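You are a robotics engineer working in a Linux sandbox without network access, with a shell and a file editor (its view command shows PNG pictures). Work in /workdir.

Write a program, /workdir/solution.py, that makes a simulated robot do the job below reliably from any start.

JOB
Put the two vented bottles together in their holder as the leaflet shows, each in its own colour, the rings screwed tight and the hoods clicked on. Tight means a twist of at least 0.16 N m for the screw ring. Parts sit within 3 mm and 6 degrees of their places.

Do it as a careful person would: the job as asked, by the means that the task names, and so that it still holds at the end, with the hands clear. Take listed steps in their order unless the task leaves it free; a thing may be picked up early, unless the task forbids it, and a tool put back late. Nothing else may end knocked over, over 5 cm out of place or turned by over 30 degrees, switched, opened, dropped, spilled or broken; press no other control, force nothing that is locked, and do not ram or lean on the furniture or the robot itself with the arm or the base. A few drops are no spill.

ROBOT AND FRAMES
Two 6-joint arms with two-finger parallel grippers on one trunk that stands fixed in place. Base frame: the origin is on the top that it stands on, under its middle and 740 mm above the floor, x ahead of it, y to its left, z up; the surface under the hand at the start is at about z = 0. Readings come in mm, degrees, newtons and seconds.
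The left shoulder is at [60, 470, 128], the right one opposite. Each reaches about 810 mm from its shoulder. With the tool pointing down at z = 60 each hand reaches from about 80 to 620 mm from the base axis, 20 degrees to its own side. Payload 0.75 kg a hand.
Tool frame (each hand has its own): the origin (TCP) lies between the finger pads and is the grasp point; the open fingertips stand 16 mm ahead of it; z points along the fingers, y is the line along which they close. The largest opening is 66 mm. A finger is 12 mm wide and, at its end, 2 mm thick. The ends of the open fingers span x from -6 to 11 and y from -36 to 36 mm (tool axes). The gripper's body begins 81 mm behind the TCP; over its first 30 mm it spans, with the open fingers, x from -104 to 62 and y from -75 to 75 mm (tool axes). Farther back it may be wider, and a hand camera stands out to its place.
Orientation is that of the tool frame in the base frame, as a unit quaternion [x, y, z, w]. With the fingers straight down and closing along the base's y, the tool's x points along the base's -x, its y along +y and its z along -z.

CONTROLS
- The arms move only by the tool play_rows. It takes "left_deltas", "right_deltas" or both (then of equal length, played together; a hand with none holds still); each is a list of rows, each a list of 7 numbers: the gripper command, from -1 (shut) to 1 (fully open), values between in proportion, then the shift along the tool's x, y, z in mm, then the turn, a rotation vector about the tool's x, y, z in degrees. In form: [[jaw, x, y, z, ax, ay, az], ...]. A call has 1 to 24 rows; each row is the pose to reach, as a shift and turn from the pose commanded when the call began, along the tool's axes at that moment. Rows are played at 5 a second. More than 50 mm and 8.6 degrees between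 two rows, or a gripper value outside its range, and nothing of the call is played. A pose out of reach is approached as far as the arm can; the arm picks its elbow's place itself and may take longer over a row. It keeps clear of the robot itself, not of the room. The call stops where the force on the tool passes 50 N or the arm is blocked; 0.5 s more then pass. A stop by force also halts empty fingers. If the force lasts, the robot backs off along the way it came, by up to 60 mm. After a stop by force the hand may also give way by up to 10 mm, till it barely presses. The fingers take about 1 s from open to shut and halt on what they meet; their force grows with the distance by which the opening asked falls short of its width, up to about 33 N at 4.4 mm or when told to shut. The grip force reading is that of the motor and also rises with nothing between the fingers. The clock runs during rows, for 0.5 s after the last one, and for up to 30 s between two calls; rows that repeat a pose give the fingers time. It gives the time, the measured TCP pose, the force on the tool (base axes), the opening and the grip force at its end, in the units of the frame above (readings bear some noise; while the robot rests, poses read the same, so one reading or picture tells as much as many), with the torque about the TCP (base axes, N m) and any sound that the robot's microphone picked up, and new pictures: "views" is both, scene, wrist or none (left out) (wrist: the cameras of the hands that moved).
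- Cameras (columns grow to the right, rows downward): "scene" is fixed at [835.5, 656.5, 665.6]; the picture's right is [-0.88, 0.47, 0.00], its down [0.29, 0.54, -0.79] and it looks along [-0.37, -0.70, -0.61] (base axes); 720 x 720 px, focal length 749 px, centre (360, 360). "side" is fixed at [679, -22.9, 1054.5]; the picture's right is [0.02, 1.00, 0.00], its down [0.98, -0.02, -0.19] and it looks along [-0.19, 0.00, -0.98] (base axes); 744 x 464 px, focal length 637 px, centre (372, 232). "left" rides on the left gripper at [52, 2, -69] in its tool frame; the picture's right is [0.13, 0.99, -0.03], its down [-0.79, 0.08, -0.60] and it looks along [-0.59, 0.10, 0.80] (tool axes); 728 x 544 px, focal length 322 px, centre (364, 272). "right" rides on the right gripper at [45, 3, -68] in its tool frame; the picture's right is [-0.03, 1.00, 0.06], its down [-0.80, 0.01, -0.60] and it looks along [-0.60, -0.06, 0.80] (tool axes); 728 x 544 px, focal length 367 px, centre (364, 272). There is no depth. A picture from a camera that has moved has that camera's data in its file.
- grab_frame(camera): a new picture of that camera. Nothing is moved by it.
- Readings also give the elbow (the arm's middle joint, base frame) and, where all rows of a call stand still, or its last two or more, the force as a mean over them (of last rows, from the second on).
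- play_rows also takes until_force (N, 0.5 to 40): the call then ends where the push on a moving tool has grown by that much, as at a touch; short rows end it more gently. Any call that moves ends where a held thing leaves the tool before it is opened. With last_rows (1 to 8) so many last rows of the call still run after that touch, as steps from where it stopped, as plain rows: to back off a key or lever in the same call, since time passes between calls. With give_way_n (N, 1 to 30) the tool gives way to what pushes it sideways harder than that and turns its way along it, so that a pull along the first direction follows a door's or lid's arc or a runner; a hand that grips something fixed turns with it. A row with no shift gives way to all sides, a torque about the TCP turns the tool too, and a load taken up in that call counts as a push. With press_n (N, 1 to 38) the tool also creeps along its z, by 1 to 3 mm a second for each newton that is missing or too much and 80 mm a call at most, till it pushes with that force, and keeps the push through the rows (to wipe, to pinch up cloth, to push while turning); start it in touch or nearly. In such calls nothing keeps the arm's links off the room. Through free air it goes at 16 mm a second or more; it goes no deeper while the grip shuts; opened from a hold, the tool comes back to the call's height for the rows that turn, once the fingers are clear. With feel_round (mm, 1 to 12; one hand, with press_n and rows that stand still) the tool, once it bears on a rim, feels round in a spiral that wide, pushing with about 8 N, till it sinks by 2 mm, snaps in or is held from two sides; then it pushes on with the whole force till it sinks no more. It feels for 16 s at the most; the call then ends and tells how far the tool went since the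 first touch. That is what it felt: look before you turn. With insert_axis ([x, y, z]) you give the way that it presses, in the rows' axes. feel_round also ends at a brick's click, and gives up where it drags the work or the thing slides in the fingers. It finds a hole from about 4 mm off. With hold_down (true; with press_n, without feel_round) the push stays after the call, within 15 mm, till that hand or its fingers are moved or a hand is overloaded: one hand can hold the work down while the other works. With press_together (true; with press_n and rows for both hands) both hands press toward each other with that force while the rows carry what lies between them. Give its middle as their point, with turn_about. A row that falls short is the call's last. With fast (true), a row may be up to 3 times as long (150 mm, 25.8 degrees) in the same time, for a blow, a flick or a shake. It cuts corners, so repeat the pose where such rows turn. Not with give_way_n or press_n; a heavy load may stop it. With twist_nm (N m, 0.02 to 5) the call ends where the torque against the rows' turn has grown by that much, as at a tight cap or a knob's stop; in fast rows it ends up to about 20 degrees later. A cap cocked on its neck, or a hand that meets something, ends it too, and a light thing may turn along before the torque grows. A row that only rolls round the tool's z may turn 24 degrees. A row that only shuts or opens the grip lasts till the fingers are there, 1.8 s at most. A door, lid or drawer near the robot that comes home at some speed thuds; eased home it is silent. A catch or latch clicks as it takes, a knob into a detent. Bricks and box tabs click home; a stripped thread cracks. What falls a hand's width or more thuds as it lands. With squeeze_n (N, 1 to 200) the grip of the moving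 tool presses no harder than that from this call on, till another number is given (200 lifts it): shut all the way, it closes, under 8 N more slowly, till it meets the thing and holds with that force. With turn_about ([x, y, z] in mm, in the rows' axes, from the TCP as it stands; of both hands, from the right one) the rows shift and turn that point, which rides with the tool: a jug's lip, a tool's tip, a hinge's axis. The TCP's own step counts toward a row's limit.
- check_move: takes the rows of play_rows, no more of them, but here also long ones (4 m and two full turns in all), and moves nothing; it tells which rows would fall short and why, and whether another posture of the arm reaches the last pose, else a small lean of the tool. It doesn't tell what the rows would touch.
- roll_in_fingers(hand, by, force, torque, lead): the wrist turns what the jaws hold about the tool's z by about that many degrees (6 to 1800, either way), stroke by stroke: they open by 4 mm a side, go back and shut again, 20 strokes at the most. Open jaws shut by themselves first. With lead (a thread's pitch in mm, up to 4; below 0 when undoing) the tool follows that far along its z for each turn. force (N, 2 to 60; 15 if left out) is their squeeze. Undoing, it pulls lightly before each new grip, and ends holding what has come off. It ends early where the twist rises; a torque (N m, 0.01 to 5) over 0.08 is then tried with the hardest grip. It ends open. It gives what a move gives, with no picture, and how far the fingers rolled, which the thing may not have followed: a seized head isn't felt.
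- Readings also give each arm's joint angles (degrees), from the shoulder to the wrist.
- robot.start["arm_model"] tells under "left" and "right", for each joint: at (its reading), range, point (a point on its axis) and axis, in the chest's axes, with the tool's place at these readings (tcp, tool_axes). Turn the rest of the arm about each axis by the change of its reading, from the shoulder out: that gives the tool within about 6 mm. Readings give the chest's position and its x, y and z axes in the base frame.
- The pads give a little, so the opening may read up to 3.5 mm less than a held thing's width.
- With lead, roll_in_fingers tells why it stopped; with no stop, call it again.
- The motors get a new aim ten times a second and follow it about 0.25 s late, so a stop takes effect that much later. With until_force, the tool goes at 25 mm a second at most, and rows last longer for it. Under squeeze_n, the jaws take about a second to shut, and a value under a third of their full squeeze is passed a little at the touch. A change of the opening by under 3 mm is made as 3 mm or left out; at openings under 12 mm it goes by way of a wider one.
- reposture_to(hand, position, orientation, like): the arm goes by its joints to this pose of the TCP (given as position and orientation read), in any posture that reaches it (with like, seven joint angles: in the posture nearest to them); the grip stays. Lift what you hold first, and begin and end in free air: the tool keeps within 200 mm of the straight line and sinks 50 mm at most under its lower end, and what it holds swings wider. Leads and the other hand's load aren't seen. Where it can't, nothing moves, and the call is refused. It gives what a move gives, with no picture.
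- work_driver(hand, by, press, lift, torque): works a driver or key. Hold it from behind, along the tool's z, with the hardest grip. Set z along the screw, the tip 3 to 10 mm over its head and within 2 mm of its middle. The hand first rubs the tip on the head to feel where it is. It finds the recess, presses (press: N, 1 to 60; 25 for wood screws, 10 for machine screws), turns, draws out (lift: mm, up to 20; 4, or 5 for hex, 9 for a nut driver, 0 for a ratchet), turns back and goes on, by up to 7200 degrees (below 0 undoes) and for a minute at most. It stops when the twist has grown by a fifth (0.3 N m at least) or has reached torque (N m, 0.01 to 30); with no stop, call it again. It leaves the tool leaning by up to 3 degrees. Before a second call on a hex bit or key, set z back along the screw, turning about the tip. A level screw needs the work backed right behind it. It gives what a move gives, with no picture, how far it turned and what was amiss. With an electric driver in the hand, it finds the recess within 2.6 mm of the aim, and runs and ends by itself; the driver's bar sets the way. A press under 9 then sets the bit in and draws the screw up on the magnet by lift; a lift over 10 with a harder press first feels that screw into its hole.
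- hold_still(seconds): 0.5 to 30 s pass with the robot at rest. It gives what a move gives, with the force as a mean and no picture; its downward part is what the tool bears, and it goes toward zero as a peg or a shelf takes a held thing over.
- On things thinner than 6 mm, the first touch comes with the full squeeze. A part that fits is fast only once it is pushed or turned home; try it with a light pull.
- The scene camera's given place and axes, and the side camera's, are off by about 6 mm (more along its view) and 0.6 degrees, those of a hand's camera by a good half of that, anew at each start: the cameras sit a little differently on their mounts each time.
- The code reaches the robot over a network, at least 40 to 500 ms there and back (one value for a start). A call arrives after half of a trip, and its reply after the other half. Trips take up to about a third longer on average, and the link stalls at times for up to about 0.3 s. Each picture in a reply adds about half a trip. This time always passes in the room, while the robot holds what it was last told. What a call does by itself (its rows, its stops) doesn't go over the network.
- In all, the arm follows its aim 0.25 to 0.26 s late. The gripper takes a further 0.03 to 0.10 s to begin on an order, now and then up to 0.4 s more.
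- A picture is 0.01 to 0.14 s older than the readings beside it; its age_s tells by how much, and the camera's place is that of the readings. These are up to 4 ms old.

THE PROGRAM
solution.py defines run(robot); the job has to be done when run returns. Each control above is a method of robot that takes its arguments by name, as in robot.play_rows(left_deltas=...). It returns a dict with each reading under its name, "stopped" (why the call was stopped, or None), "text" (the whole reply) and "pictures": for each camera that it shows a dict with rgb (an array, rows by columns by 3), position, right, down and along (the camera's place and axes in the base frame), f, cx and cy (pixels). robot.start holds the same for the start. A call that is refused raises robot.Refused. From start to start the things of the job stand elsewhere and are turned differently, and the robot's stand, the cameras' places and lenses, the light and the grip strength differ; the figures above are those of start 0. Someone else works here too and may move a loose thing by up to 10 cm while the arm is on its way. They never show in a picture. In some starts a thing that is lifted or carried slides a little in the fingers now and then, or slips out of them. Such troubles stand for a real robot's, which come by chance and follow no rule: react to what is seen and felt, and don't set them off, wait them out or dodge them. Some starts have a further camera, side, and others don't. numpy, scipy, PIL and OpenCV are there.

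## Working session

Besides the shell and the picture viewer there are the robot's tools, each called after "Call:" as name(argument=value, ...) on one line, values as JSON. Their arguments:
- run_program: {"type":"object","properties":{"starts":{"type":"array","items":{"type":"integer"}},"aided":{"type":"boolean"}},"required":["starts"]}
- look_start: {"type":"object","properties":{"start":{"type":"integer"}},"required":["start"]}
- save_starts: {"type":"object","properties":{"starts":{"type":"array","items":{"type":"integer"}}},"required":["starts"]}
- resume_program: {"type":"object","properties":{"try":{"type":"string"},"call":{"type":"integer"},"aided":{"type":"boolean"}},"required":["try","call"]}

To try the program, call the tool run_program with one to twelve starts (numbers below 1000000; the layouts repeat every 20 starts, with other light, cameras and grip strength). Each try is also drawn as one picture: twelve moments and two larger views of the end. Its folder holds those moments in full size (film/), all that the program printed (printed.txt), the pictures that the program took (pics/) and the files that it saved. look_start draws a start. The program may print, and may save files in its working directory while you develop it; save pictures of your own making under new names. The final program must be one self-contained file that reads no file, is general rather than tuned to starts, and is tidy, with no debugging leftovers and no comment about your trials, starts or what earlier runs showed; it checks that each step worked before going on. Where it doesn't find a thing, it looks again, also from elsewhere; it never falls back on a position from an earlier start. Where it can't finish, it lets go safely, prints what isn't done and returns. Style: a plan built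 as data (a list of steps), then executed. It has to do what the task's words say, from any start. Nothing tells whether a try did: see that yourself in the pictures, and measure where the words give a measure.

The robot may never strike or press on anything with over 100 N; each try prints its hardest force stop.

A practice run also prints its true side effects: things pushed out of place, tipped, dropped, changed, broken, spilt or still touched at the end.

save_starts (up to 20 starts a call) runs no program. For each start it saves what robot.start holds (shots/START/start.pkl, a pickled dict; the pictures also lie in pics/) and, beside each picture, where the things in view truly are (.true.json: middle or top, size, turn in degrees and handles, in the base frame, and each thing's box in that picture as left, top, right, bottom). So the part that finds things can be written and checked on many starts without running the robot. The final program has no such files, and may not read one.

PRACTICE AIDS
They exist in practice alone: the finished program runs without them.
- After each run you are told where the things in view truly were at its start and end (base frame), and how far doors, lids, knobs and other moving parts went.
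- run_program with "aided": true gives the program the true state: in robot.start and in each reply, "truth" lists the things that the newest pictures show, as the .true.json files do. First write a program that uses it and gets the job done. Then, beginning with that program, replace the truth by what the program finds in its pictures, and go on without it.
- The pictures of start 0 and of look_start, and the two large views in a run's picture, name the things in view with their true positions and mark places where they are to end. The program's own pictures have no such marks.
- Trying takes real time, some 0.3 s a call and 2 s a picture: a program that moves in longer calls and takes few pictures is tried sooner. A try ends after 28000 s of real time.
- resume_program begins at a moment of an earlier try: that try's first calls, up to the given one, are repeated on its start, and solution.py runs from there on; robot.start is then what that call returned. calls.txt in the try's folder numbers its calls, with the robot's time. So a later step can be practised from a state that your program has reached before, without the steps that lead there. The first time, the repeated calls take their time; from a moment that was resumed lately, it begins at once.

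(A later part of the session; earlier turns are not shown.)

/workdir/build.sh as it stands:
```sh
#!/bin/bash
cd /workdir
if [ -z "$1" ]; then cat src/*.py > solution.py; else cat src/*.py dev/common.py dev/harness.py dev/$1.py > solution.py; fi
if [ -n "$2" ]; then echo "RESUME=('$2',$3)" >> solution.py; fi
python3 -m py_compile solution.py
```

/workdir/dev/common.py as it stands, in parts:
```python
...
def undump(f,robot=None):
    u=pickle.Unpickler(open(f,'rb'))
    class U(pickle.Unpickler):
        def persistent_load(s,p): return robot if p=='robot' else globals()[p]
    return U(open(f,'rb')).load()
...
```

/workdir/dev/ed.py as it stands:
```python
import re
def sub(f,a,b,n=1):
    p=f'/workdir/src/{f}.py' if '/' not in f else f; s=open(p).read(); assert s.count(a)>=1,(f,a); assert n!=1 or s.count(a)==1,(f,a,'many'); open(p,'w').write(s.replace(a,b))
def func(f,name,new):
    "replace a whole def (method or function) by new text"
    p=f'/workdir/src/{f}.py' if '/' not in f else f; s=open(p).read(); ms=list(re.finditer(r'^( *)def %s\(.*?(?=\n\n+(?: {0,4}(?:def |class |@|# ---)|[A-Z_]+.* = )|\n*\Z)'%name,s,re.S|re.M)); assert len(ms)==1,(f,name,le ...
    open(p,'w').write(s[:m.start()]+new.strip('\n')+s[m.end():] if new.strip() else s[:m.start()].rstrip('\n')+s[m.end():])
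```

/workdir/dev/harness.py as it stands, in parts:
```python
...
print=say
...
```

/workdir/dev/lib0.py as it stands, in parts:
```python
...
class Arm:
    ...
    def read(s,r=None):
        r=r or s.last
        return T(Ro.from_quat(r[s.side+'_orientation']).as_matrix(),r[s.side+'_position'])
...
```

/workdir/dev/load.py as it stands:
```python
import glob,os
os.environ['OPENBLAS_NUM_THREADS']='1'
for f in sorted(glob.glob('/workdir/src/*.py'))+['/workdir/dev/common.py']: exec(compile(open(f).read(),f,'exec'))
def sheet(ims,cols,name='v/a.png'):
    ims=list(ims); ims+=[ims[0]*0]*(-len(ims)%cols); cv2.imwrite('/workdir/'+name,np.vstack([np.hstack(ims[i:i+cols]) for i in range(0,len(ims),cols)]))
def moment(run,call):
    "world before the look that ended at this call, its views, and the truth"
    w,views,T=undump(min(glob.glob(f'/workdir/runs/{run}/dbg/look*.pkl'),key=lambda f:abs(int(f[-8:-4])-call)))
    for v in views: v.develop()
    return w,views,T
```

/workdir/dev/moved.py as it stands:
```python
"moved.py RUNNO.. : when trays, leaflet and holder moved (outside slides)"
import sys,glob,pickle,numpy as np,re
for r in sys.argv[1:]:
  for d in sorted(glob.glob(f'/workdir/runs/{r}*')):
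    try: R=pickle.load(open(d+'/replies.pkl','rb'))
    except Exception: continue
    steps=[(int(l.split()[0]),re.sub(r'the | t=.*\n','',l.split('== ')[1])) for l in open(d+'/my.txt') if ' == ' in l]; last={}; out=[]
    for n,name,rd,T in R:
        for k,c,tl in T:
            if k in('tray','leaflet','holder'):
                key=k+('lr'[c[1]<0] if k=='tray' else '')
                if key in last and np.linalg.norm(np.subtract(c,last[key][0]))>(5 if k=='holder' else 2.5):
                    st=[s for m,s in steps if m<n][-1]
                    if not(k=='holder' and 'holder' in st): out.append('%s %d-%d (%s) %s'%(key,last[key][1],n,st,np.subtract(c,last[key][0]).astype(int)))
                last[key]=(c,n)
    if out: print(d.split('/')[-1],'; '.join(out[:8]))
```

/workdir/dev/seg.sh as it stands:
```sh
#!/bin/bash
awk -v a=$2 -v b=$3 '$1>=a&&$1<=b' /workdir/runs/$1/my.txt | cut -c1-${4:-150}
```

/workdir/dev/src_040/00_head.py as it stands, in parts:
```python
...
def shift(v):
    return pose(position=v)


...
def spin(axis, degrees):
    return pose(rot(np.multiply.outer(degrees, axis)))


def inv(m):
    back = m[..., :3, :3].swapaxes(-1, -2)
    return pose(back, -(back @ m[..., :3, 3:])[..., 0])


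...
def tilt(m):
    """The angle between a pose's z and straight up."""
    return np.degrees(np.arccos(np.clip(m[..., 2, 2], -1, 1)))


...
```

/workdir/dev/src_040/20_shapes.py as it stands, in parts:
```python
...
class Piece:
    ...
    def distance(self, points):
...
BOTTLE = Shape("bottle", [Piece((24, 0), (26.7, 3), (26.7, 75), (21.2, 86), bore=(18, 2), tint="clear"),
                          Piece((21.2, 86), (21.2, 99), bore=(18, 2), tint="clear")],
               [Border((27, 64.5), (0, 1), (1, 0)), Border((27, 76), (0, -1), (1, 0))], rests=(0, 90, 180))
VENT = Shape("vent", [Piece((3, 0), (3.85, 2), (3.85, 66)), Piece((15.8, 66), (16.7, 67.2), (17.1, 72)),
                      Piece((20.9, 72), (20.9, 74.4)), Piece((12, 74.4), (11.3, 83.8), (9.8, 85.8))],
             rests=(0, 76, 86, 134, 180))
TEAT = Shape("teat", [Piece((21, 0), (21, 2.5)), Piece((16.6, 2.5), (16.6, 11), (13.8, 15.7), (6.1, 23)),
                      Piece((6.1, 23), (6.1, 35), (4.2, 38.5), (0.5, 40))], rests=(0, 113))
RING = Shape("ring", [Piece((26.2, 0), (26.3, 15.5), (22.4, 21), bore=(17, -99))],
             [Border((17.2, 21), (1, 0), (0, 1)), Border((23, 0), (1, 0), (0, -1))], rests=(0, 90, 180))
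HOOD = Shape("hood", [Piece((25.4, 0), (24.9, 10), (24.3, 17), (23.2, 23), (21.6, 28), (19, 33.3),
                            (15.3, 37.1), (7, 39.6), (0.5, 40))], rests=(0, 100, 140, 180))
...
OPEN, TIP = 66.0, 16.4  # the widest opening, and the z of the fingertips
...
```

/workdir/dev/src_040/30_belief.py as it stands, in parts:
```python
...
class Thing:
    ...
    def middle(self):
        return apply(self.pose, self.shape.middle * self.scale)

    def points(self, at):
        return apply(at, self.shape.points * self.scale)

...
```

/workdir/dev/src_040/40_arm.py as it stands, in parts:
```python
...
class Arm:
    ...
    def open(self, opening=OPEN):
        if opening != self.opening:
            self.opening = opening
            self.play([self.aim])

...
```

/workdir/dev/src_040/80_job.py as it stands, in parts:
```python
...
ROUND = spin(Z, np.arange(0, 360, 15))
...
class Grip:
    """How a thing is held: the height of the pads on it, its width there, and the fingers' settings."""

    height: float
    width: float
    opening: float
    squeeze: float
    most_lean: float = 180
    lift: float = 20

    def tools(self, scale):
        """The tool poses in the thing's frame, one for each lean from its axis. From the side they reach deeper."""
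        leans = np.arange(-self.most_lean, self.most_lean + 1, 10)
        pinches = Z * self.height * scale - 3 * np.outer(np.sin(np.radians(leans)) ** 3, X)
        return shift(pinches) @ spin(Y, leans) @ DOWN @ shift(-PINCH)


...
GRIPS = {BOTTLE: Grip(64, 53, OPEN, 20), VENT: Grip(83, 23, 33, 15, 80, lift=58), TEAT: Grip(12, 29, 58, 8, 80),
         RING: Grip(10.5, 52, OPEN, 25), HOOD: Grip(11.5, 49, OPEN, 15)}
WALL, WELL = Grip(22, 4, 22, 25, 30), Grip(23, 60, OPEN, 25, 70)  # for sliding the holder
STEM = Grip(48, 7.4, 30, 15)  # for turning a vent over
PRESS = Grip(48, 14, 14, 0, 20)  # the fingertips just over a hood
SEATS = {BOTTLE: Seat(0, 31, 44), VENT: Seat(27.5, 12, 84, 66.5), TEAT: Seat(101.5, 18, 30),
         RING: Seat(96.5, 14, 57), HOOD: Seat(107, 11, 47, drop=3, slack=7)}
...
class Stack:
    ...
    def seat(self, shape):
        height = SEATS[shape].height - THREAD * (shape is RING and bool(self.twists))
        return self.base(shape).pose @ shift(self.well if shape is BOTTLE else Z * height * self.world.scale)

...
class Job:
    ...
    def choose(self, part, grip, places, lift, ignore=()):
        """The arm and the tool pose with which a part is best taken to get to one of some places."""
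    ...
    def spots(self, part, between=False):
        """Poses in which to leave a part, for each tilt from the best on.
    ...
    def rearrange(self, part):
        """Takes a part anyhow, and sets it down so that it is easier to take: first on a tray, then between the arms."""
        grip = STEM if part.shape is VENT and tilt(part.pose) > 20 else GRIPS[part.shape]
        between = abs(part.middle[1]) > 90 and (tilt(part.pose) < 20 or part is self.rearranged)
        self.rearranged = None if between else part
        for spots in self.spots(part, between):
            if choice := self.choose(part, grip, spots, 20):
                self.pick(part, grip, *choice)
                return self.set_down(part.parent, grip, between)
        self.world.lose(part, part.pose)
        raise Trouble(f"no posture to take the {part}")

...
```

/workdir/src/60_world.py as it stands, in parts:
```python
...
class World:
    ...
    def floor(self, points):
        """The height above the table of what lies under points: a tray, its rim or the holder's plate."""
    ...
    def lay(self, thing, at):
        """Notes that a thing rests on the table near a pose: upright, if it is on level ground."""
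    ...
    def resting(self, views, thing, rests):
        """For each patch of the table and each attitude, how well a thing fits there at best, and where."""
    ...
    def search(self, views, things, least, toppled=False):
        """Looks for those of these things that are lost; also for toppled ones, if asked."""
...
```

```bash
cd /workdir; dev/seg.sh 042_start2008 322 350 150 | grep -v '  look' | head -20; dev/seg.sh 042_start2004 120 150 150 | grep -v '  look' | head -20; ls runs/042_start2008/dbg/job* runs/042_start2004/dbg/job* | sed 's/.*start//' | tr '\n' ' '; cat src/40_arm.py
```

```text
326     trial latex teat 0.72 [470.0  80.0  16.0] t117 3
326 Trouble: no posture to take the latex teat
326 == fit the left teat t=730 wall=1276
336     trial latex teat 0.75 [471.0  80.0  15.0] t116 3
336 Trouble: no posture to take the latex teat
336 == fit the left teat t=772 wall=1315
346     trial latex teat 0.79 [471.0  81.0  15.0] t117 3
346 Trouble: no posture to take the latex teat
346 == fit the left teat t=806 wall=1349
124     trial orange bottle 0.97 [459.0 284.0  32.0] t90 3
124     trial orange bottle 0.67 [318.0 260.0  31.0] t90 3
124     trial orange bottle 0.41 [503.0 258.0 105.0] t175 3
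124 Trouble: no posture to take the orange bottle
124 == fit the left bottle t=302 wall=691
134     trial orange bottle 0.94 [459.0 284.0  33.0] t91 3
134 Trouble: no posture to take the orange bottle
134 == fit the left bottle t=341 wall=730
144     trial orange bottle 0.95 [459.0 284.0  33.0] t91 3
144 Trouble: no posture to take the orange bottle
144 == fit the left bottle t=373 wall=765
2004/dbg/job0000.pkl 2004/dbg/job0052.pkl 2004/dbg/job0069.pkl 2004/dbg/job0097.pkl 2004/dbg/job0114.pkl 2004/dbg/job0124.pkl 2004/dbg/job0134.pkl 2004/dbg/job0144.pkl 2004/dbg/job0154.pkl 2004/dbg/job0164.pkl 2004/dbg/job0174.pkl 2008/dbg/job0000.pkl 2008/dbg/job0052.pkl 2008/dbg/job0060.pkl 2008/dbg/job0079.pkl 2008/dbg/job0113.pkl 2008/dbg/job0131.pkl 2008/dbg/job0153.pkl 2008/dbg/job0192.pkl 2008/dbg/job0220.pkl 2008/dbg/job0263.pkl 2008/dbg/job0293.pkl 2008/dbg/job0316.pkl 2008/dbg/job0326.pkl 2008/dbg/job0336.pkl 2008/dbg/job0346.pkl 2008/dbg/job0356.pkl 2008/dbg/job0366.pkl 2008/dbg/job0376.pkl # ---------------------------------------------------------------- arms

DOWN = spin(Y, 180)
ROLL = np.eye(6)[5]


def pointing(position, toward, lean=0.0, roll=0.0):
    """A tool pose with the fingers leaning from straight down toward a heading."""
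    return shift(position) @ spin(Z, toward) @ spin(Y, -lean) @ DOWN @ spin(Z, roll)


def smooth(path):
    """Whether no joint leaps between the postures of a path."""
    return abs(np.diff(path, axis=0)).max() < 25


def camera_pose(picture):
    return squared_up([picture["right"], picture["down"], picture["along"]], picture["position"])


class Arm:
    """One arm. It speaks of true poses, and makes up for its joints' offsets, sag and friction."""

    # Spread of the lasting errors: joint offsets, the pose of the foot, the pose of the camera.
    SPREAD = (1.2, 1, 1, 3, 2.5, 3, 4, 4, 4, 0.3, 0.3, 0.3, 4, 4, 4, 0.3, 0.3, 0.3)
    WOBBLE = (0.03, 0.05, 0.06, 0.1, 0.1, 0.1)  # what the joint offsets change by with posture
    SLOP = np.array([0.06, 0.2, 0.3, 0.1, 0.15, 0.2])  # how far off its goal a moved joint comes to rest
    STIFFNESS = np.radians([43, 265, 227, 78, 37, 10.4])  # N m for each degree

    def __init__(self, robot, side, belief):
        self.robot, self.side, self.belief = robot, side, belief
        self.sign = 1 if side == "left" else -1
        self.chain = Chain(robot.start["arm_model"][side], np.array(robot.start["chest position"]))
        self.low = np.maximum(self.chain.low + 4, [-150, -150, 13, -170, 10, -180])
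        self.high = np.minimum(self.chain.high - 4, [150, 25, 155, 170, 125, 180])
        self.block = belief.add(self.SPREAD)
        self.wobbles = itertools.cycle([belief.add(self.WOBBLE) for _ in range(10)])
        self.wobble = next(self.wobbles)
        self.trim, self.white = np.zeros((2, 6)), np.ones(3, np.float32)
        self.opening, self.grasped, self.held, self.heard = OPEN, 0, None, ""
        self.note(robot.start)
        self.mount = inv(self.chain.tool(self.angles)) @ camera_pose(robot.start["pictures"][side])
        self.aim, self.aim_known = self.angles - self.band(self.angles).mean(0), False

    def note(self, reply):
        self.reply = reply
        self.heard += str(reply.get("heard", ""))
        read = pose(Rotation.from_quat(self.reading("orientation")).as_matrix(), self.reading("position"))
        told, solved = self.chain.from_reading(self.reading("joint angles")), self.chain.solve(read)
        self.angles = solved if abs(solved - told).max() < 1.5 else told

    def reading(self, name):
        return self.reply[f"{self.side}_{name}"]

    def photograph(self):
        picture = self.robot.grab_frame(camera=self.side)["pictures"][self.side]
        self.angles = self.chain.solve(camera_pose(picture) @ inv(self.mount))
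        self.wobble = next(self.wobbles)
        self.belief.restart(self.wobble, self.WOBBLE)
        return picture

    @property
    def offsets(self):
        return self.belief.value[self.block[:6]] + self.belief.value[self.wobble]

    @property
    def foot(self):
        shoulder = shift(self.chain.shoulder)
        return nudged(shoulder, self.belief.value[self.block[6:12]]) @ inv(shoulder)

    def tool_at(self, angles):
        return self.foot @ self.chain.tool(angles + self.offsets)

    @property
    def pose(self):
        return self.tool_at(self.angles)

    @property
    def camera(self):
        return self.pose @ nudged(self.mount, self.belief.value[self.block[12:]])

    def twists(self):
        """How each unknown moves the tool."""
        twists, foot = np.zeros((6, len(self.belief.value))), self.foot
        axes, pivots = self.chain.joints(self.angles + self.offsets)
        twists[:, self.block[:6]] = twists[:, self.wobble] = hinges(axes @ foot[:3, :3].T, apply(foot, pivots))
        twists[:, self.block[6:12]] = nudge_twists(np.eye(4), apply(foot, self.chain.shoulder))
        return twists

    def camera_twists(self):
        twists = self.twists()
        twists[:, self.block[12:]] = nudge_twists(self.pose, self.camera[:3, 3])
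        return twists

    def angles_for(self, tool):
        return self.chain.solve(inv(self.foot) @ tool) - self.offsets

    def nearest(self, tool):
        """The posture that comes nearest to a tool pose."""
        return np.clip(self.angles_for(tool), self.chain.low + 5, self.chain.high - 5)

    def rise(self, angles, height):
        """A path straight up from a posture, as nearly as the arm can."""
        return np.r_[[angles], self.nearest(shift(Z * height * eased(height / 30)) @ self.tool_at(angles))]

    def body(self, angles, opening):
        """Centres and radii of balls that cover the fingers, the hand and the links."""
        cuts = np.array([TIP, 11, 5, -2, -10, -20, -30, -42, -50, -58, -70, -81])
        fingers = np.reshape([finger_cuts(opening, sign, cuts) for sign in (-1, 1)], (-1, 3))
        frames = [self.foot @ frame for frame in self.chain.frames(angles + self.offsets)]
        centres = [apply(frames[5] @ Chain.TOOL, np.r_[fingers, PALM[:, :3]]),
                   apply(frames[2], FOREARM[:, :3]), apply(frames[1], UPPER_ARM[:, :3])]
        return np.concatenate(centres, -2), np.r_[np.zeros(len(fingers)), PALM[:, 3], FOREARM[:, 3], UPPER_ARM[:, 3]]

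    def band(self, angles):
        """Where the joints come to rest against their aim, after rising (row 0) or falling (row 1)."""
        upper, fore = np.cos(np.radians([angles[1], angles[1] + angles[2]]))
        load = upper + fore
        return self.trim + [[-0.3, 0.54 * load - 0.4, 0.3 * fore, -0.2, -0.1, -0.2],
                            [0.3, 1.3 * load - 0.15, 1.15 * fore, 0.2, 0.3, 0.2]]

    def jump(self, angles):
        """Lets the robot find its own way to a posture, which also tells what the motors aim at."""
        aim = angles - self.band(angles).mean(0)
        target = self.chain.tool(aim)
        self.note(self.robot.reposture_to(
            hand=self.side, position=target[:3, 3].tolist(), like=self.chain.to_reading(aim),
            orientation=Rotation.from_matrix(target[:3, :3]).as_quat().tolist()))
        self.aim, self.aim_known = aim, True
        self.check()

    def play(self, aims, **options):
        """Plays one row for each set of joint aims."""
        for chunk in np.array_split(aims, -(-len(aims) // 24)):
            steps = inv(self.chain.tool(self.aim)) @ self.chain.tool(chunk)
            rows = np.c_[np.full(len(chunk), 2 * self.opening / OPEN - 1), steps[:, :3, 3], rotvec(steps)]
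            self.note(self.robot.play_rows(**{f"{self.side}_deltas": rows.tolist()}, **options))
            self.aim = chunk[-1]
            self.check()

    def check(self):
        if self.reply["stopped"] or "out of reach" in self.reply["text"]:
            self.aim, self.aim_known = self.angles - self.band(self.angles).mean(0), False
            raise Trouble(f"the {self.side} arm stopped: {self.reply['stopped'] or 'out of reach'}")

    def follow(self, path, free=True):
        """Brings the joints along a path, aiming past each posture by what friction holds back.

        In free air, what is left over at the end teaches how much that is.
        """
        start = reached = self.angles
        way, aims = np.zeros(6, int), []
        for angles in path:
            moving = abs(angles - reached) > self.SLOP / 3
            way = np.where(moving, angles < reached, way)
            reached, band = np.where(moving, angles, reached), self.band(angles)
            aims.append(reached - np.where(reached != start, band[way, range(6)], band.mean(0)))
        self.play(aims + aims[-1:])
        if free:
            strayed = (reached == start) & (abs(self.angles - start) > 0.25)
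            way = np.where(strayed, self.angles < start, way)
            miss = np.clip(self.angles - self.aim - band[way, range(6)], -0.6, 0.6) * (strayed | (reached != start))
            self.trim = np.clip(self.trim + miss * np.where(way == [[0], [1]], 0.4, 0.15), -1.5, 1.5)
            if norm(gap(self.pose, self.tool_at(path[-1]))[:3]) > 15 and norm(self.reading("wrist_force")) > 22:
                raise Trouble(f"the {self.side} arm is blocked")

    def route(self, start, goal):
        """A path that eases from one posture to another, at a pace that rows allow."""
        tools = self.chain.tool(np.linspace(start, goal, 21))
        steps = inv(tools[:-1]) @ tools[1:]
        rows = 20 * max(norm(steps[:, :3, 3], axis=1).max() / 32, norm(rotvec(steps), axis=1).max() / 6.5)
        return start + (goal - start) * eased(rows)

    def move(self, target, pace=20.0, free=True):
        """Goes straight to a pose, by at most so many mm a row."""
        way = gap(self.pose, target)
        path = self.nearest(nudged(self.pose, way * eased(max(norm(way[:3]) / pace, norm(way[3:]) / 5))))
        if norm(gap(self.tool_at(path[-1]), target)) > 3 or not smooth([self.angles, *path]):
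            raise Trouble(f"the {self.side} arm does not reach")
        self.follow(path, free)

    def inch(self, target, point, free=True):
        """Goes a short way toward a pose, by only those joints that get a point there most surely.

        Tells whether moving was worth it at all.
        """
        weights, choices = (1, 1, 0.4, 0.5, 0.5, 0.2), grid(*[(0, 1)] * 6)
        axes, pivots = self.chain.joints(self.angles)
        levers = apply(self.chain.tool(self.angles), point) - pivots
        effects = np.c_[np.radians(np.cross(axes, levers)), axes] * weights
        miss = gap(self.pose @ shift(point), target @ shift(point))
        steps = (miss * weights) @ np.linalg.pinv(effects * choices[..., None])
        cost = (np.square(steps @ effects - miss * weights).sum(1) + 0.03 * np.square(steps).sum(1)
                + choices @ np.square(self.SLOP * norm(effects, axis=1)) + 0.25 * choices.any(1))
        if cost.argmin():
            self.follow(self.angles + steps[cost.argmin()] * eased(norm(miss) / 6), free)
        return cost.argmin() > 0

    def settle(self, target, point):
        """Corrects the pose in free air until the readings agree with a target."""
        for _ in range(4):
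            if not self.inch(target, point):
                break

    def push(self, at, force):
        """Pushes down with a force, held up over a pose by what the tool bears on."""
        angles = self.angles_for(shift(Z * (self.pose[2, 3] - at[2, 3])) @ at)
        axes, pivots = self.chain.joints(angles)
        torques = (np.cross(self.chain.tool(angles)[:3, 3] - pivots, -Z * force) * axes).sum(1) / 1000
        aim = np.where(ROLL, self.angles, angles + torques / self.STIFFNESS) - self.band(angles).mean(0)
        self.play([*np.linspace(self.aim, aim, 5)[1:], aim])

    def relax(self):
        """Stops pushing against anything."""
        low, high = self.angles - self.band(self.angles)[::-1]
        if abs(self.aim - np.clip(self.aim, low, high)).max() > 0.5:
            self.play(self.route(self.aim, (low + high) / 2))

    def roll(self, degrees):
        """Turns the last joint alone. Tells the torque against turning onward that is read afterwards."""
        self.play(np.linspace(self.aim, self.aim + ROLL * degrees, int(abs(degrees) / 18) + 2)[1:])
        return -self.chain.tool(self.angles)[:3, 2] @ self.reading("ft_torque")

    def open(self, opening=OPEN):
        if opening != self.opening:
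            self.opening = opening
            self.play([self.aim])

    def shut(self, squeeze):
        self.opening = 0
        self.play([self.aim], squeeze_n=squeeze)
        self.grasped = self.reading("width")
        return self.grasped

    def lost_hold(self):
        self.play([self.aim] * 3)
        return self.reading("width") < 0.6 * self.grasped
```

```bash
cd /workdir; python3 - <<'E'
import cv2,numpy as np,glob
ims=[]
for r,cs in (('042_start2008',(330,333,336)),('042_start2004',(128,131,134))):
    for c in cs:
        f=min(glob.glob(f'runs/{r}/dbg/look*.jpg'),key=lambda f:abs(int(f[-8:-4])-c)); im=cv2.imread(f); ims.append(cv2.resize(im,(520,390)))
cv2.imwrite('v/a.png',np.vstack([np.hstack(ims[:3]),np.hstack(ims[3:])]))
E
```

```text
(no output)
```

View /workdir/v/a.png

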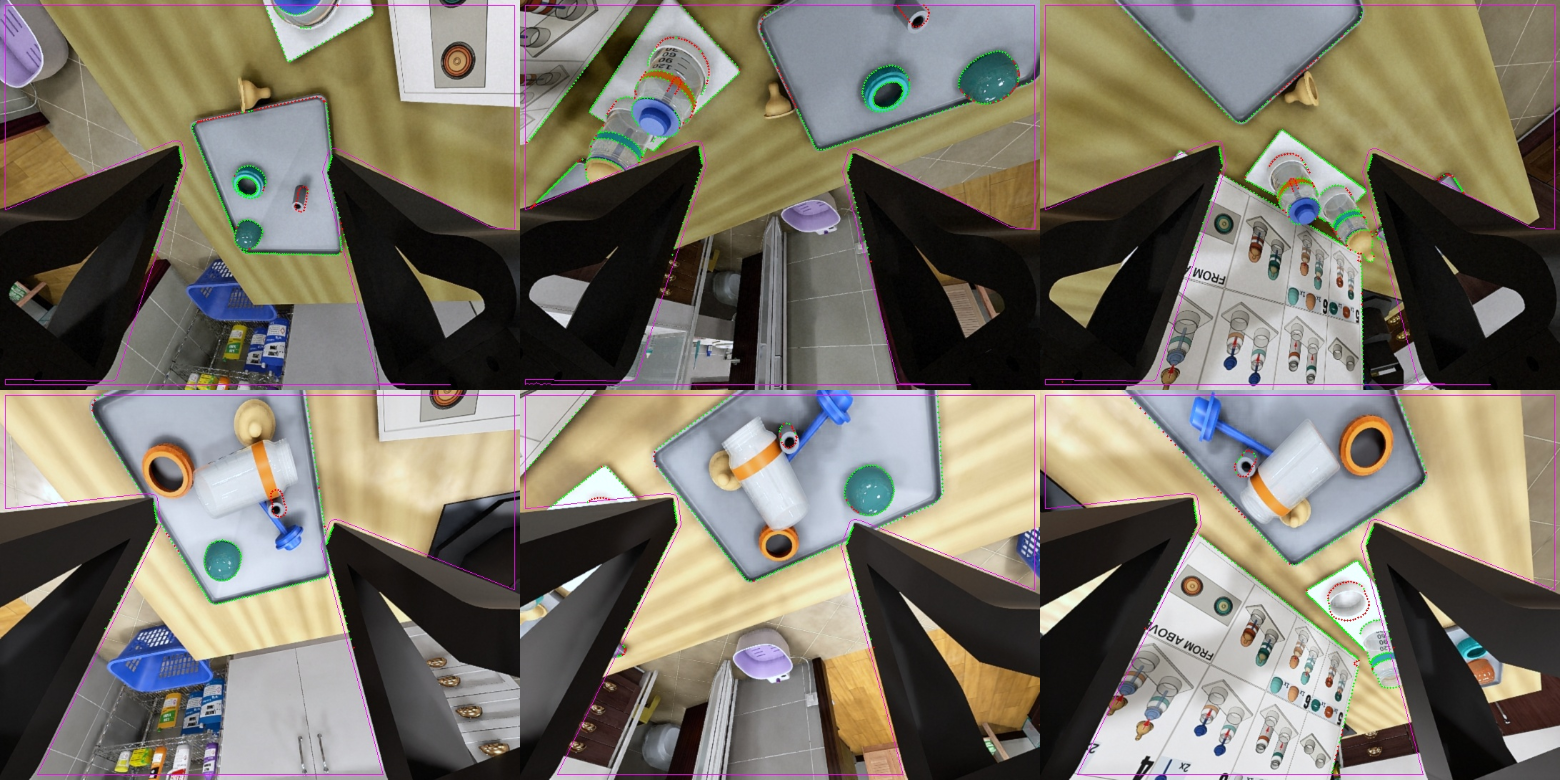

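```bash
cd /workdir; cat > dev/q14.py <<'E'
"which grips can take a toppled part, at random places along its carry"
from load import *
rng=np.random.default_rng(1)
ALT={'teat':[GRIPS[TEAT],Grip(12,29,44,8),Grip(29,12,26,8)],'bottle':[GRIPS[BOTTLE],Grip(30,53,OPEN,20),Grip(93,42,54,25)],'vent':[GRIPS[VENT],STEM,Grip(25,7.4,20,15),Grip(48,7.4,20,15)],
 'ring':[GRIPS[RING]],'hood':[GRIPS[HOOD]]}
name=sys.argv[1]; rest=float(sys.argv[2]); res=[]
for run in sys.argv[3:]:
    txt=open(f'../runs/{run}/my.txt').read()
    for side in ('left','right'):
        c=int(re.search(r'(\d+) == fit the %s %s'%(side,name),txt).group(1))
        job=undump(f'../runs/{run}/dbg/job%04d.pkl'%c); w=job.world; st=job.stacks[side]; sh=globals()[name.upper()]; x=st.parts[sh]
        a,b=x.middle*(1,1,0),st.seat(sh)[:3,3]*(1,1,0); n=0
        while n<5:
            p=a+(b-a)*rng.uniform()+np.r_[rng.normal(0,35,2),w.table.height]; at=shift(p)@spin(Z,rng.uniform(0,360))@sh.resting(rest,x.scale)
            pts=x.points(at); lift=(w.floor(pts)+w.table.height-pts[:,2]).max()
            if lift>4: continue
            at=shift(Z*lift)@at
            if min(t.distance(x.points(at)).min() for t in w.in_sight if t is not x)<-.5: continue
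            n+=1; w.lay(x,at)
            d=bool(job.choose(x,GRIPS[sh],st.seat(sh)@ROUND,SEATS[sh].clear,st.seated))
            r=[next((i for i,s in enumerate(job.spots(x)) if job.choose(x,g,s,20)),9) for g in ALT[name]] if not d else []
            print(side[0],p[:2].round(),'direct' if d else r,end=' | ',flush=True)
        print()
E
cd dev; ls ../runs | tail -32 | tr '\n' ' '; (time python3 q14.py teat 113 038_start127 038_start1020 042_start153) > /tmp/a.txt 2>&1 & (cd /workdir/dev; python3 q14.py bottle 90 038_start127 038_start1020 042_start153) > /tmp/b.txt 2>&1; wait; cat /tmp/a.txt /tmp/b.txt
```

```text
039_start138 039_start139 040_start140 040_start141 040_start142 040_start143 040_start144 040_start145 040_start146 040_start147 040_start148 040_start149 041_start150 041_start151 041_start152 041_start153 041_start154 041_start155 041_start156 041_start157 041_start158 041_start159 042_start153 042_start2000 042_start2001 042_start2002 042_start2004 042_start2005 042_start2006 042_start2008 042_start2009 042_start2017 l [371.0 193.0] [9, 9, 9] | l [419.0  65.0] [9, 1, 9] | l [297.0  79.0] [9, 2, 9] | l [344.0 112.0] [9, 2, 9] | l [376.0 131.0] direct | 
r [ 371.0 -211.0] direct | r [ 411.0 -203.0] direct | r [ 306.0 -210.0] [9, 2, 9] | r [ 428.0 -190.0] direct | r [ 364.0 -198.0] [9, 2, 9] | 
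l [332.0 112.0] [9, 2, 9] | l [415.0 168.0] [9, 2, 2] | l [359.0 199.0] direct | l [401.0 172.0] [9, 1, 2] | l [356.0 116.0] [9, 9, 9] | 
r [ 415.0 -134.0] [9, 2, 2] | r [ 384.0 -149.0] [9, 9, 2] | r [ 421.0 -218.0] direct | r [ 423.0 -144.0] direct | r [ 413.0 -230.0] direct | 
l [490.0 110.0] [9, 2, 9] | l [411.0 117.0] direct | l [529.0 113.0] [9, 2, 2] | l [438.0 125.0] [9, 9, 9] | l [412.0 135.0] [9, 2, 2] | 
r [ 454.0 -275.0] direct | r [ 397.0 -155.0] [9, 2, 9] | r [ 421.0 -231.0] direct | r [ 421.0 -148.0] direct | r [ 381.0 -173.0] direct | 

real	4m16.314s
user	4m10.124s
sys	0m4.975s
l [349.0 247.0] direct | l [366.0 340.0] direct | l [371.0 278.0] direct | l [372.0 250.0] direct | l [369.0 181.0] direct | 
r [ 388.0 -177.0] direct | r [ 354.0 -353.0] direct | r [ 368.0 -180.0] direct | r [ 343.0 -178.0] [0, 1, 1] | r [ 362.0 -225.0] direct | 
l [416.0 143.0] direct | l [411.0 250.0] direct | l [418.0 308.0] [1, 0, 9] | l [451.0 251.0] [1, 1, 0] | l [355.0 312.0] direct | 
r [ 371.0 -245.0] [1, 0, 9] | r [ 383.0 -370.0] direct | r [ 412.0 -204.0] direct | r [ 493.0 -393.0] direct | r [ 419.0 -382.0] direct | 
l [ 422.0 -260.0] [0, 0, 0] | l [ 422.0 -194.0] [0, 0, 9] | l [ 339.0 -377.0] [0, 0, 0] | l [ 401.0 -255.0] [0, 0, 1] | l [ 339.0 -339.0] [0, 0, 0] | 
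r [512.0 224.0] direct | r [522.0 176.0] [0, 0, 0] | r [457.0 110.0] direct | r [559.0 218.0] [0, 1, 0] | r [495.0  92.0] direct | 
```

```bash
cd /workdir; python3 - <<'E'
import sys; sys.path.insert(0,'dev')
from ed import *
sub('80_job','''    lift: float = 20

    def tools(self, scale):
        """The tool poses in the thing's frame, one for each lean from its axis. From the side they reach deeper."""''','''    lift: float = 20
    depth: float = 3  # how far past its axis the pads reach from the side

    def tools(self, scale):
        """The tool poses in the thing's frame, one for each lean from its axis."""''')
sub('80_job','scale - 3 * np.outer','scale - self.depth * np.outer')
E
cat > dev/q15.py <<'E'
from load import *
for run,c,side,sh,G in (('042_start2008',336,'left',TEAT,[Grip(12,29,44,8,100),Grip(12,29,44,8,100,depth=0),Grip(1.2,41,54,8),Grip(1.2,41,54,8,depth=0),Grip(1.2,41,54,8,depth=-2),Grip(28,12,26,8,depth=0),Grip(28,12,26,8,depth=-2)]),
   ('042_start2004',134,'left',BOTTLE,[Grip(30,53,OPEN,20),Grip(20,53,OPEN,20),Grip(93,42,54,25)])):
    job=undump(f'../runs/{run}/dbg/job%04d.pkl'%c); w=job.world; x=job.stacks[side].parts[sh]; x.seen=True; print(x.middle,w.table.height)
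    for g in G:
        for i,s in enumerate(job.spots(x)):
            if ch:=job.choose(x,g,s,20): print(g.height,g.depth,'rest',i,ch[0].side,'tool tilt',180-tilt(ch[1]).round(),'lean',180-tilt(inv(x.pose)@ch[1]).round()); break
        else: print(g.height,g.depth,'none')
E
cd dev; python3 q15.py
```

```text
[456.1  87.1   6.5] -1.407562013205593
12 3 none
12 0 none
1.2 3 none
1.2 0 rest 2 left tool tilt 13.0 lean 110.0
1.2 -2 rest 2 left tool tilt 13.0 lean 110.0
28 0 none
28 -2 none
[409.6 276.0  32.2] 0.559630194556507
30 3 rest 0 left tool tilt 31.0 lean 60.0
20 3 rest 0 left tool tilt 54.0 lean 40.0
93 3 rest 0 left tool tilt 31.0 lean 60.0
```

```bash
cd /workdir; cat > dev/q16.py <<'E'
from load import *
for run in ('038_start127','038_start1020','042_start153','042_start2008'):
  txt=open(f'../runs/{run}/my.txt').read()
  for name,rest in (('teat',113),('ring',90),('hood',100)):
    m=re.search(r'(\d+) == fit the left %s'%name,txt)
    if not m: continue
    job=undump(f'../runs/{run}/dbg/job%04d.pkl'%int(m.group(1))); w=job.world; st=job.stacks['left']; sh=globals()[name.upper()]; x=st.parts[sh]
    S=job.spots(x)[0]
    for p in (S[0][:3,3],S[-1][:3,3]):
        out=''
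        for yaw in range(0,360,20):
            w.lay(x,shift(p)@spin(Z,yaw)@sh.resting(rest,x.scale)); ch=job.choose(x,GRIPS[sh],st.seat(sh)@ROUND,SEATS[sh].clear,st.seated); out+=ch[0].side[0] if ch else '.'
        print(run,name,p.round(),out)
E
cd dev; python3 q16.py
```

```text
038_start127 teat [362.0 295.0   3.0] llllllllllllllllll
038_start127 teat [ 403.0 -429.0    3.0] ..................
038_start127 ring [425.0 148.0   3.0] llllllllllllllllll
038_start127 ring [ 470.0 -303.0    3.0] .......rrrrrrrrrr.
038_start127 hood [451.0 187.0   3.0] llllllllllllllllll
038_start127 hood [ 489.0 -417.0    3.0] ...rrrrr.rrrrrrrr.
038_start1020 teat [380.0 199.0   6.0] llllllllllllllllll
038_start1020 teat [ 409.0 -230.0    6.0] .......r..rrr.....
038_start1020 ring [458.0 241.0   6.0] llllllllllllllllll
038_start1020 ring [ 458.0 -226.0    6.0] r..rr.rrrrrrrrrrrr
038_start1020 hood [456.0 320.0   6.0] llllllllllllllllll
038_start1020 hood [ 501.0 -262.0    6.0] ....rrrrrrrrrrrrrr
042_start153 teat [504.0 303.0   1.0] .lllllllllllllll..
042_start153 teat [ 413.0 -253.0    1.0] ..................
042_start153 ring [568.0 145.0   1.0] llllllllllllllllll
042_start153 ring [ 472.0 -258.0    1.0] ....rrrrrrrrrrrrrr
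042_start153 hood [596.0 186.0   1.0] llllllllllllllll..
042_start153 hood [ 492.0 -379.0    1.0] ...rrrrr..rrrrrrr.
042_start2008 teat [495.0 304.0   2.0] .lllllll.lllllll..
042_start2008 teat [ 388.0 -285.0    2.0] ..................
```

```bash
cd /workdir; python3 - <<'E'
import sys; sys.path.insert(0,'dev')
from ed import *
sub('80_job','''STEM = Grip(48, 7.4, 30, 15)  # for turning a vent over
''','''TOPPLED = {BOTTLE: [Grip(30, 53, OPEN, 20)], VENT: [Grip(48, 7.4, 30, 15)], TEAT: [Grip(1.2, 40, 54, 8, depth=0)]}
''')
sub('80_job','''        grip = STEM if part.shape is VENT and tilt(part.pose) > 20 else GRIPS[part.shape]
        between = abs(part.middle[1]) > 90 and (tilt(part.pose) < 20 or part is self.rearranged)
        self.rearranged = None if between else part
        for spots in self.spots(part, between):
''','''        upright = tilt(part.pose) < 20
        grips = [*(() if upright else TOPPLED.get(part.shape, ())), GRIPS[part.shape]]
        between = abs(part.middle[1]) > 90 and (upright or part is self.rearranged)
        self.rearranged = None if between else part
        for spots, grip in itertools.product(self.spots(part, between), grips):
''')
E
./build.sh e9 042_start2008 326; cat dev/e9.py; grep -n "def load_job" -A14 dev/harness.py; tail -3 runs/042_start2008/calls.txt; sed -n 324,329p runs/042_start2008/calls.txt
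```

```text
LOST=[]
def experiment(robot):
    job=load_job(robot); steps=plan(job)
    def logged(text,act):
        dump(job,'dbg/job%04d.pkl'%robot.n); say('==',text,'t=%.0f wall=%.0f'%(robot.t,time.time()-robot.t0))
        if time.time()-robot.t0>3300: raise SystemError('too long')
        try: act()
        except Trouble as t:
            LOST.append('not to be found' in str(t))
            if sum(LOST)>1: raise SystemError(str(t))
            raise
    for s in steps: s.act=partial(logged,s.text,s.act)
    execute(robot,job,steps)

70:def load_job(robot):
71-    if not RESUME: return Job(robot)
72-    job=undump('/workdir/runs/%s/dbg/job%04d.pkl'%RESUME,robot); robot.n=RESUME[1]; return job
385 945.3 s play_rows
386 945.7 s grab_frame
387 956.1 s play_rows
324 726.3 s play_rows
325 730.0 s play_rows
326 730.3 s grab_frame
327 747.0 s play_rows
328 751.4 s play_rows
329 755.8 s play_rows
```

Call:
resume_program(try="042_start2008", call=326, aided=true)

```text
start 2008: the program ran to its end; ended at 1528 s after 451 calls; force stops 0; side effects: none; picture: runs/043_start2008/film.png
truly, at the start (base frame, mm): twin bottle holder middle [414.0, -69.0, 9.0], turned 85.0 degrees; vented bottle middle [488.0, 313.0, 44.0], turned -27.0 degrees; vent tube middle [387.0, -346.0, 38.0], turned -93.0 degrees; latex teat middle [376.0, -273.0, 17.0], turned 85.0 degrees; vented bottle middle [364.0, -413.0, 44.0], turned -108.0 degrees; vent tube middle [439.0, 271.0, 10.0], turned -18.0 degrees; latex teat middle [443.0, 192.0, 17.0], turned -156.0 degrees; screw ring middle [523.0, 198.0, 8.0], turned -165.0 degrees; bottle hood middle [580.0, 288.0, 17.0], turned -41.0 degrees; screw ring middle [458.0, -335.0, 8.0], turned 135.0 degrees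; bottle hood middle [438.0, -404.0, 17.0], turned -167.0 degrees; bottle parts tray middle [410.0, -355.0, 17.0], turned 85.0 degrees; leaflet middle [193.0, -27.0, 127.0], turned 84.0 degrees
truly, at the end (base frame, mm): twin bottle holder middle [413.0, -68.0, 9.0], turned 85.0 degrees; vented bottle middle [408.0, -122.0, 48.0], turned -90.0 degrees; vent tube middle [407.0, -122.0, 67.0], turned -87.0 degrees; latex teat middle [408.0, -122.0, 115.0], turned 68.0 degrees; vented bottle middle [417.0, -15.0, 48.0], turned 162.0 degrees; vent tube middle [417.0, -15.0, 67.0], turned -69.0 degrees; latex teat middle [417.0, -14.0, 115.0], turned 55.0 degrees; screw ring middle [408.0, -122.0, 96.0], turned -13.0 degrees; bottle hood middle [408.0, -122.0, 120.0], turned -69.0 degrees; screw ring middle [417.0, -15.0, 96.0], turned 41.0 degrees; bottle hood middle [417.0, -15.0, 120.0], turned -66.0 degrees; bottle parts tray middle [410.0, -355.0, 17.0], turned 85.0 degrees; bottle parts tray middle [499.0, 230.0, 17.0], turned 75.0 degrees; leaflet middle [193.0, -27.0, 127.0], turned 84.0 degrees
```

```bash
cd /workdir; dev/seg.sh 043_start2008 326 450 130 | grep -v '  look' | head -50; ./build.sh e9 042_start2004 124
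```

```text
326 == fit the left teat t=0 wall=0
336     trial latex teat 0.75 [471.0  81.0  15.0] t116 3
346   settle 4 0.6,-1.6,1.4 -> 0.6,0.1,1.8,0.1,-0.2
347   shut l 34.6 lean 13 [-49 -29  40  15  83 153]
354 == fit the left teat t=809 wall=94
364     trial latex teat 0.94 [499.0 262.0  19.0] t115 3
364     trial latex teat 0.44 [506.0 263.0 -12.0] t48 3
371   settle 0 0.6,0.1,-0.4 -> 0.6,0.1,-0.4,0.2,-0.2
372   shut l 25.9 lean 34 [-12 -36  62 -29  82 -52]
381   settle 1 0.9,0.7,-1.5 -> -0.4,0.4,-0.2,0.2,0.1
384   settle 0 -0.5,-0.2,-1.7 -> -0.5,-0.2,-1.7,-0.1,0.2
388   fits latex teat 0.6,-0.6,-0.3 t0.5 0.5/0.80
394   fits latex teat 1.2,-0.6,-0.2 t0.3 1.7/0.73
394 == fit the right ring t=900 wall=222
401   settle 0 -0.0,-0.4,-0.6 -> -0.0,-0.4,-0.6,-0.3,0.3
402   shut l 47.5 lean 31 [-34 -50  84  21  29 -31]
410   settle 1 -1.9,-0.9,0.4 -> 0.5,-0.5,-0.1,1.1,0.3
414   settle 1 0.3,0.2,2.9 -> -0.2,-0.2,1.3,-0.0,-0.1
419   fits teal ring 0.2,0.1,0.5 t0.5 0.9/0.90
426   fits teal ring -0.2,0.1,0.4 t2.2 2.0/0.83
426 == screw the right ring tight t=952 wall=304
435   settle 0 0.2,-0.4,-0.2 -> 0.2,-0.4,-0.2,-0.2,-0.0
447   settle 4 -0.9,-2.5,-3.1 -> -0.5,0.0,1.4,-0.1,0.2
448   shut r 47.5 lean 0 [  52  -49   57    4   83 -160]
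```

Call:
resume_program(try="042_start2004", call=124, aided=true)

```text
start 2004: the program ran to its end; ended at 1189 s after 569 calls; force stops 0; side effects: none; picture: runs/044_start2004/film.png
truly, at the start (base frame, mm): twin bottle holder middle [429.0, 20.0, 13.0], turned 95.0 degrees; vented bottle middle [470.0, -333.0, 51.0], turned 129.0 degrees; vent tube middle [466.0, -246.0, 44.0], turned 21.0 degrees; latex teat middle [470.0, -190.0, 21.0], turned -118.0 degrees; vented bottle middle [387.0, 383.0, 51.0], turned -52.0 degrees; vent tube middle [396.0, 321.0, 44.0], turned 34.0 degrees; latex teat middle [399.0, 249.0, 21.0], turned -8.0 degrees; screw ring middle [567.0, -208.0, 11.0], turned 88.0 degrees; bottle hood middle [474.0, 380.0, 21.0], turned 131.0 degrees; screw ring middle [479.0, 258.0, 11.0], turned -152.0 degrees; bottle hood middle [572.0, -305.0, 21.0], turned -101.0 degrees; bottle parts tray middle [434.0, 313.0, 22.0], turned 97.0 degrees; leaflet middle [209.0, 47.0, 129.0], turned 101.0 degrees; bottle parts tray middle [523.0, -268.0, 22.0], turned 87.0 degrees
truly, at the end (base frame, mm): twin bottle holder middle [403.0, 4.0, 13.0], turned 97.0 degrees; vented bottle middle [411.0, -54.0, 57.0], turned 72.0 degrees; vent tube middle [412.0, -54.0, 77.0], turned -34.0 degrees; latex teat middle [412.0, -54.0, 130.0], turned -166.0 degrees; vented bottle middle [396.0, 63.0, 57.0], turned -15.0 degrees; vent tube middle [396.0, 63.0, 77.0], turned 44.0 degrees; latex teat middle [396.0, 63.0, 130.0], turned -110.0 degrees; screw ring middle [411.0, -54.0, 109.0], turned -42.0 degrees; bottle hood middle [411.0, -54.0, 135.0], turned 151.0 degrees; screw ring middle [396.0, 63.0, 109.0], turned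 3.0 degrees; bottle hood middle [396.0, 63.0, 135.0], turned -74.0 degrees; bottle parts tray middle [433.0, 313.0, 22.0], turned 97.0 degrees; bottle parts tray middle [523.0, -268.0, 22.0], turned 87.0 degrees; leaflet middle [209.0, 47.0, 129.0], turned 101.0 degrees
```

```bash
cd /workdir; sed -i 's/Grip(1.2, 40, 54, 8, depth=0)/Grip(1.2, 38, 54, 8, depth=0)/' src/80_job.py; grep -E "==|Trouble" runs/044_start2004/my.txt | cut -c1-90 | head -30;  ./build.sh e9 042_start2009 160
```

```text
124 == fit the left bottle t=0 wall=0
149 == fit the left bottle t=361 wall=62
193 == fit the right vent t=428 wall=144
223 == fit the left vent t=471 wall=200
265 == fit the right teat t=566 wall=314
300 == fit the left teat t=620 wall=388
339 == fit the right ring t=691 wall=474
367 == screw the right ring tight t=731 wall=530
443 == fit the left ring t=834 wall=694
486 == screw the left ring tight t=912 wall=778
559 == fit the right hood t=1011 wall=930
607 == click the right hood on t=1072 wall=1024
626 == fit the left hood t=1105 wall=1074
657 == click the left hood on t=1143 wall=1138
676 == check the bottles with the hands clear t=1179 wall=1204
```

Call:
resume_program(try="042_start2009", call=160, aided=true)

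```text
start 2009: the program ran to its end; ended at 1330 s after 520 calls; force stops 0; side effects: none; picture: runs/045_start2009/film.png
truly, at the start (base frame, mm): twin bottle holder middle [477.0, -16.0, 11.0], turned 96.0 degrees; vented bottle middle [470.0, 369.0, 49.0], turned 100.0 degrees; vent tube middle [509.0, -308.0, 42.0], turned -165.0 degrees; latex teat middle [539.0, -199.0, 19.0], turned -172.0 degrees; vented bottle middle [516.0, -371.0, 49.0], turned 127.0 degrees; vent tube middle [397.0, 243.0, 42.0], turned -125.0 degrees; latex teat middle [443.0, 195.0, 19.0], turned 72.0 degrees; screw ring middle [483.0, 252.0, 10.0], turned 98.0 degrees; bottle hood middle [625.0, -355.0, 19.0], turned 141.0 degrees; screw ring middle [613.0, -227.0, 10.0], turned -26.0 degrees; bottle hood middle [598.0, 376.0, 15.0], turned 142.0 degrees; leaflet middle [252.0, -62.0, 128.0], turned 96.0 degrees; bottle parts tray middle [466.0, 270.0, 20.0], turned 108.0 degrees
truly, at the end (base frame, mm): twin bottle holder middle [469.0, -21.0, 11.0], turned 95.0 degrees; vented bottle middle [476.0, -80.0, 54.0], turned -103.0 degrees; vent tube middle [476.0, -81.0, 75.0], turned -167.0 degrees; latex teat middle [475.0, -81.0, 127.0], turned 118.0 degrees; vented bottle middle [465.0, 37.0, 54.0], turned 9.0 degrees; vent tube middle [465.0, 37.0, 75.0], turned 122.0 degrees; latex teat middle [466.0, 37.0, 127.0], turned -100.0 degrees; screw ring middle [476.0, -80.0, 106.0], turned -55.0 degrees; bottle hood middle [476.0, -80.0, 132.0], turned 179.0 degrees; screw ring middle [465.0, 37.0, 106.0], turned -157.0 degrees; bottle hood middle [465.0, 37.0, 132.0], turned 122.0 degrees; bottle parts tray middle [455.0, 272.0, 20.0], turned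 108.0 degrees; bottle parts tray middle [572.0, -292.0, 20.0], turned 95.0 degrees; leaflet middle [252.0, -62.0, 128.0], turned 96.0 degrees
```

```bash
cd /workdir; python3 dev/moved.py 045 | cut -c1-200 | head; grep -E "==|Trouble" runs/045_start2009/my.txt | cut -c1-90 | head -30; cat dev/disc.py; ./build.sh e13
```

```text
045_start2009 trayl 299-300 (fit right ring) [-6 -4  0]; trayl 420-421 (bring holder within reach) [-1  7  0]
160 == fit the right vent t=0 wall=0
202 == fit the left vent t=492 wall=106
229 == fit the right teat t=543 wall=170
261 == fit the left teat t=599 wall=242
294 == fit the right ring t=660 wall=327
329 == screw the right ring tight t=717 wall=418
408 == bring the holder within reach t=850 wall=614
427 == fit the left ring t=898 wall=662
461 == screw the left ring tight t=954 wall=738
540 == fit the right hood t=1089 wall=927
573 == click the right hood on t=1148 wall=1005
588 == fit the left hood t=1178 wall=1044
631 == click the left hood on t=1244 wall=1147
646 == slide the holder back t=1275 wall=1203
664 == check the bottles with the hands clear t=1314 wall=1261
"disc.py RUNDIR.. : redo the survey offline (GAIN= to brighten)"
from load import *
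for run in sys.argv[1:]:
    fs=[f for f in sorted(glob.glob(f'/workdir/runs/{run}/dbg/look*.pkl')) if os.path.getsize(f)>18e6]
    w,views,T=undump(fs[-1]); g=float(os.environ.get('GAIN',1)); t0=time.time()
    w.belief.value[:]=0; w.belief.mean[:]=0
    for t in w.things: t.seen=False; t.parent=None
    for a in w.arms: a.white[:]=1; w.belief.forget(a.block,Arm.SPREAD)
    w.belief.forget(w.table.block,Table.SPREAD); w.belief.forget(w.scale_block,w.SCALE_SPREAD)
    for v in views: v.raw=(v.raw*g).clip(0,255).astype(np.uint8); w.belief.forget(v.arm.wobble,Arm.WOBBLE); v.develop(); v.aim()
    M={}; old=World.trial
    def trial(s,vs,x,at):
        r=old(s,vs,x,at); p=apply(vs[0].camera@r[1],x.shape.middle*x.scale); t=min((t for t in T if NAME.get(t['name'])==x.shape.name),key=lambda t:norm(t['centre']-p))
        k=(x.shape.name[:3]+'lr'[t['centre'][1]<0]) if norm(t['centre']-p)<25 else 'false '+x.shape.name[:3]; M[k]=max(M.get(k,0),r[0]); return r
    w.calibrate(views[:16]); World.trial=trial; w.discover(views); World.trial=old
    print(run[4:],'%.0fs'%(time.time()-t0),'MISSING',[str(t) for t in w.things if not t.seen],'OFF',[str(t) for t in w.in_sight if norm(t.middle-true_of(T,t)['centre'])>20],w.leaflet.seen and w.read_leaflet(views),' '.join('%s %.2f'%(k,m) for k,m in M.items() if (m>.4 if 'false' in k else m<.75)),flush=True)
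```

```bash
cd /workdir; dev/seg.sh 045_start2009 294 306 170; dev/seg.sh 045_start2009 404 427 170 | tail -16
```

```text
294   look l tea 2.0/0.90 [1.4,-0.7,2.6 t1/0] bot 1.5/0.85 [1.4,0.7,2.9 t1/0] tea 1.0/0.82 [-0.1,0.2,2.7 t1/0]
294   fits latex teat -0.6,-0.7,0.4 t0.5 2.0/0.90
294 == fit the right ring t=660 wall=327
297   look l tra 0.5/0.82 [3.2,-1.6,4.1 t0/0] rin 1.0/0.82 [3.7,-0.2,2.7 t1/0]
299   look l tra 0.3/0.80 [3.2,-1.6,4.0 t0/0] rin 1.0/0.78 [3.4,0.0,2.6 t1/0]
304   settle 4 1.7,4.5,-1.4 -> 1.3,2.0,-1.1,-0.1,-0.2
305   shut l 52.3 lean 31 [-19 -57  97 -40  34  78]
406   look r rin 2.0/0.73 [0.8,-1.6,3.5 t2/0] bot 0.5/0.85 [0.4,-2.2,3.2 t0/0] tea 1.0/0.75 [1.4,-3.0,2.4 t1/0]
408   look r rin 2.0/0.73 [0.8,-1.5,3.6 t2/0] bot 0.5/0.84 [0.4,-2.4,3.3 t0/0] tea 1.0/0.68 [1.4,-3.0,2.4 t1/0]
408   fits teal ring 0.5,-0.4,0.0 t1.9 2.0/0.73
408 == bring the holder within reach t=850 wall=614
413   look l bot 0.9/0.97 [1.8,-1.6,2.8 t0/0] tea 0.3/0.61 [1.9,-1.4,2.4 t1/0] hol 0.9/0.69 [1.6,-0.2,4.8 t0/0]
415   look l bot 0.8/0.97 [2.2,-1.0,2.8 t0/0] hol 0.9/0.76 [2.0,0.2,4.8 t0/0] tea 0.3/0.64 [2.2,-0.9,2.4 t1/0]
419   settle 3 -2.8,-0.3,-1.1 -> 0.4,-0.3,-0.2,0.1,0.1
420   shut l 62.2 lean 60 [-30 -32  64 -67  73 123]
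427   look l hoo 1.0/0.88 [3.3,-3.1,4.2 t1/0] lea 0.6/0.97 [0.7,-0.3,2.9 t0/0] rin 0.2/0.94 [0.3,-3.9,2.6 t1/0]
427     trial holder 0.89 [409.0  -0.0  -1.0] t0 2
427     trial holder 0.89 [409.0  -0.0  -1.0] t0 2
427 == fit the left ring t=898 wall=662
```

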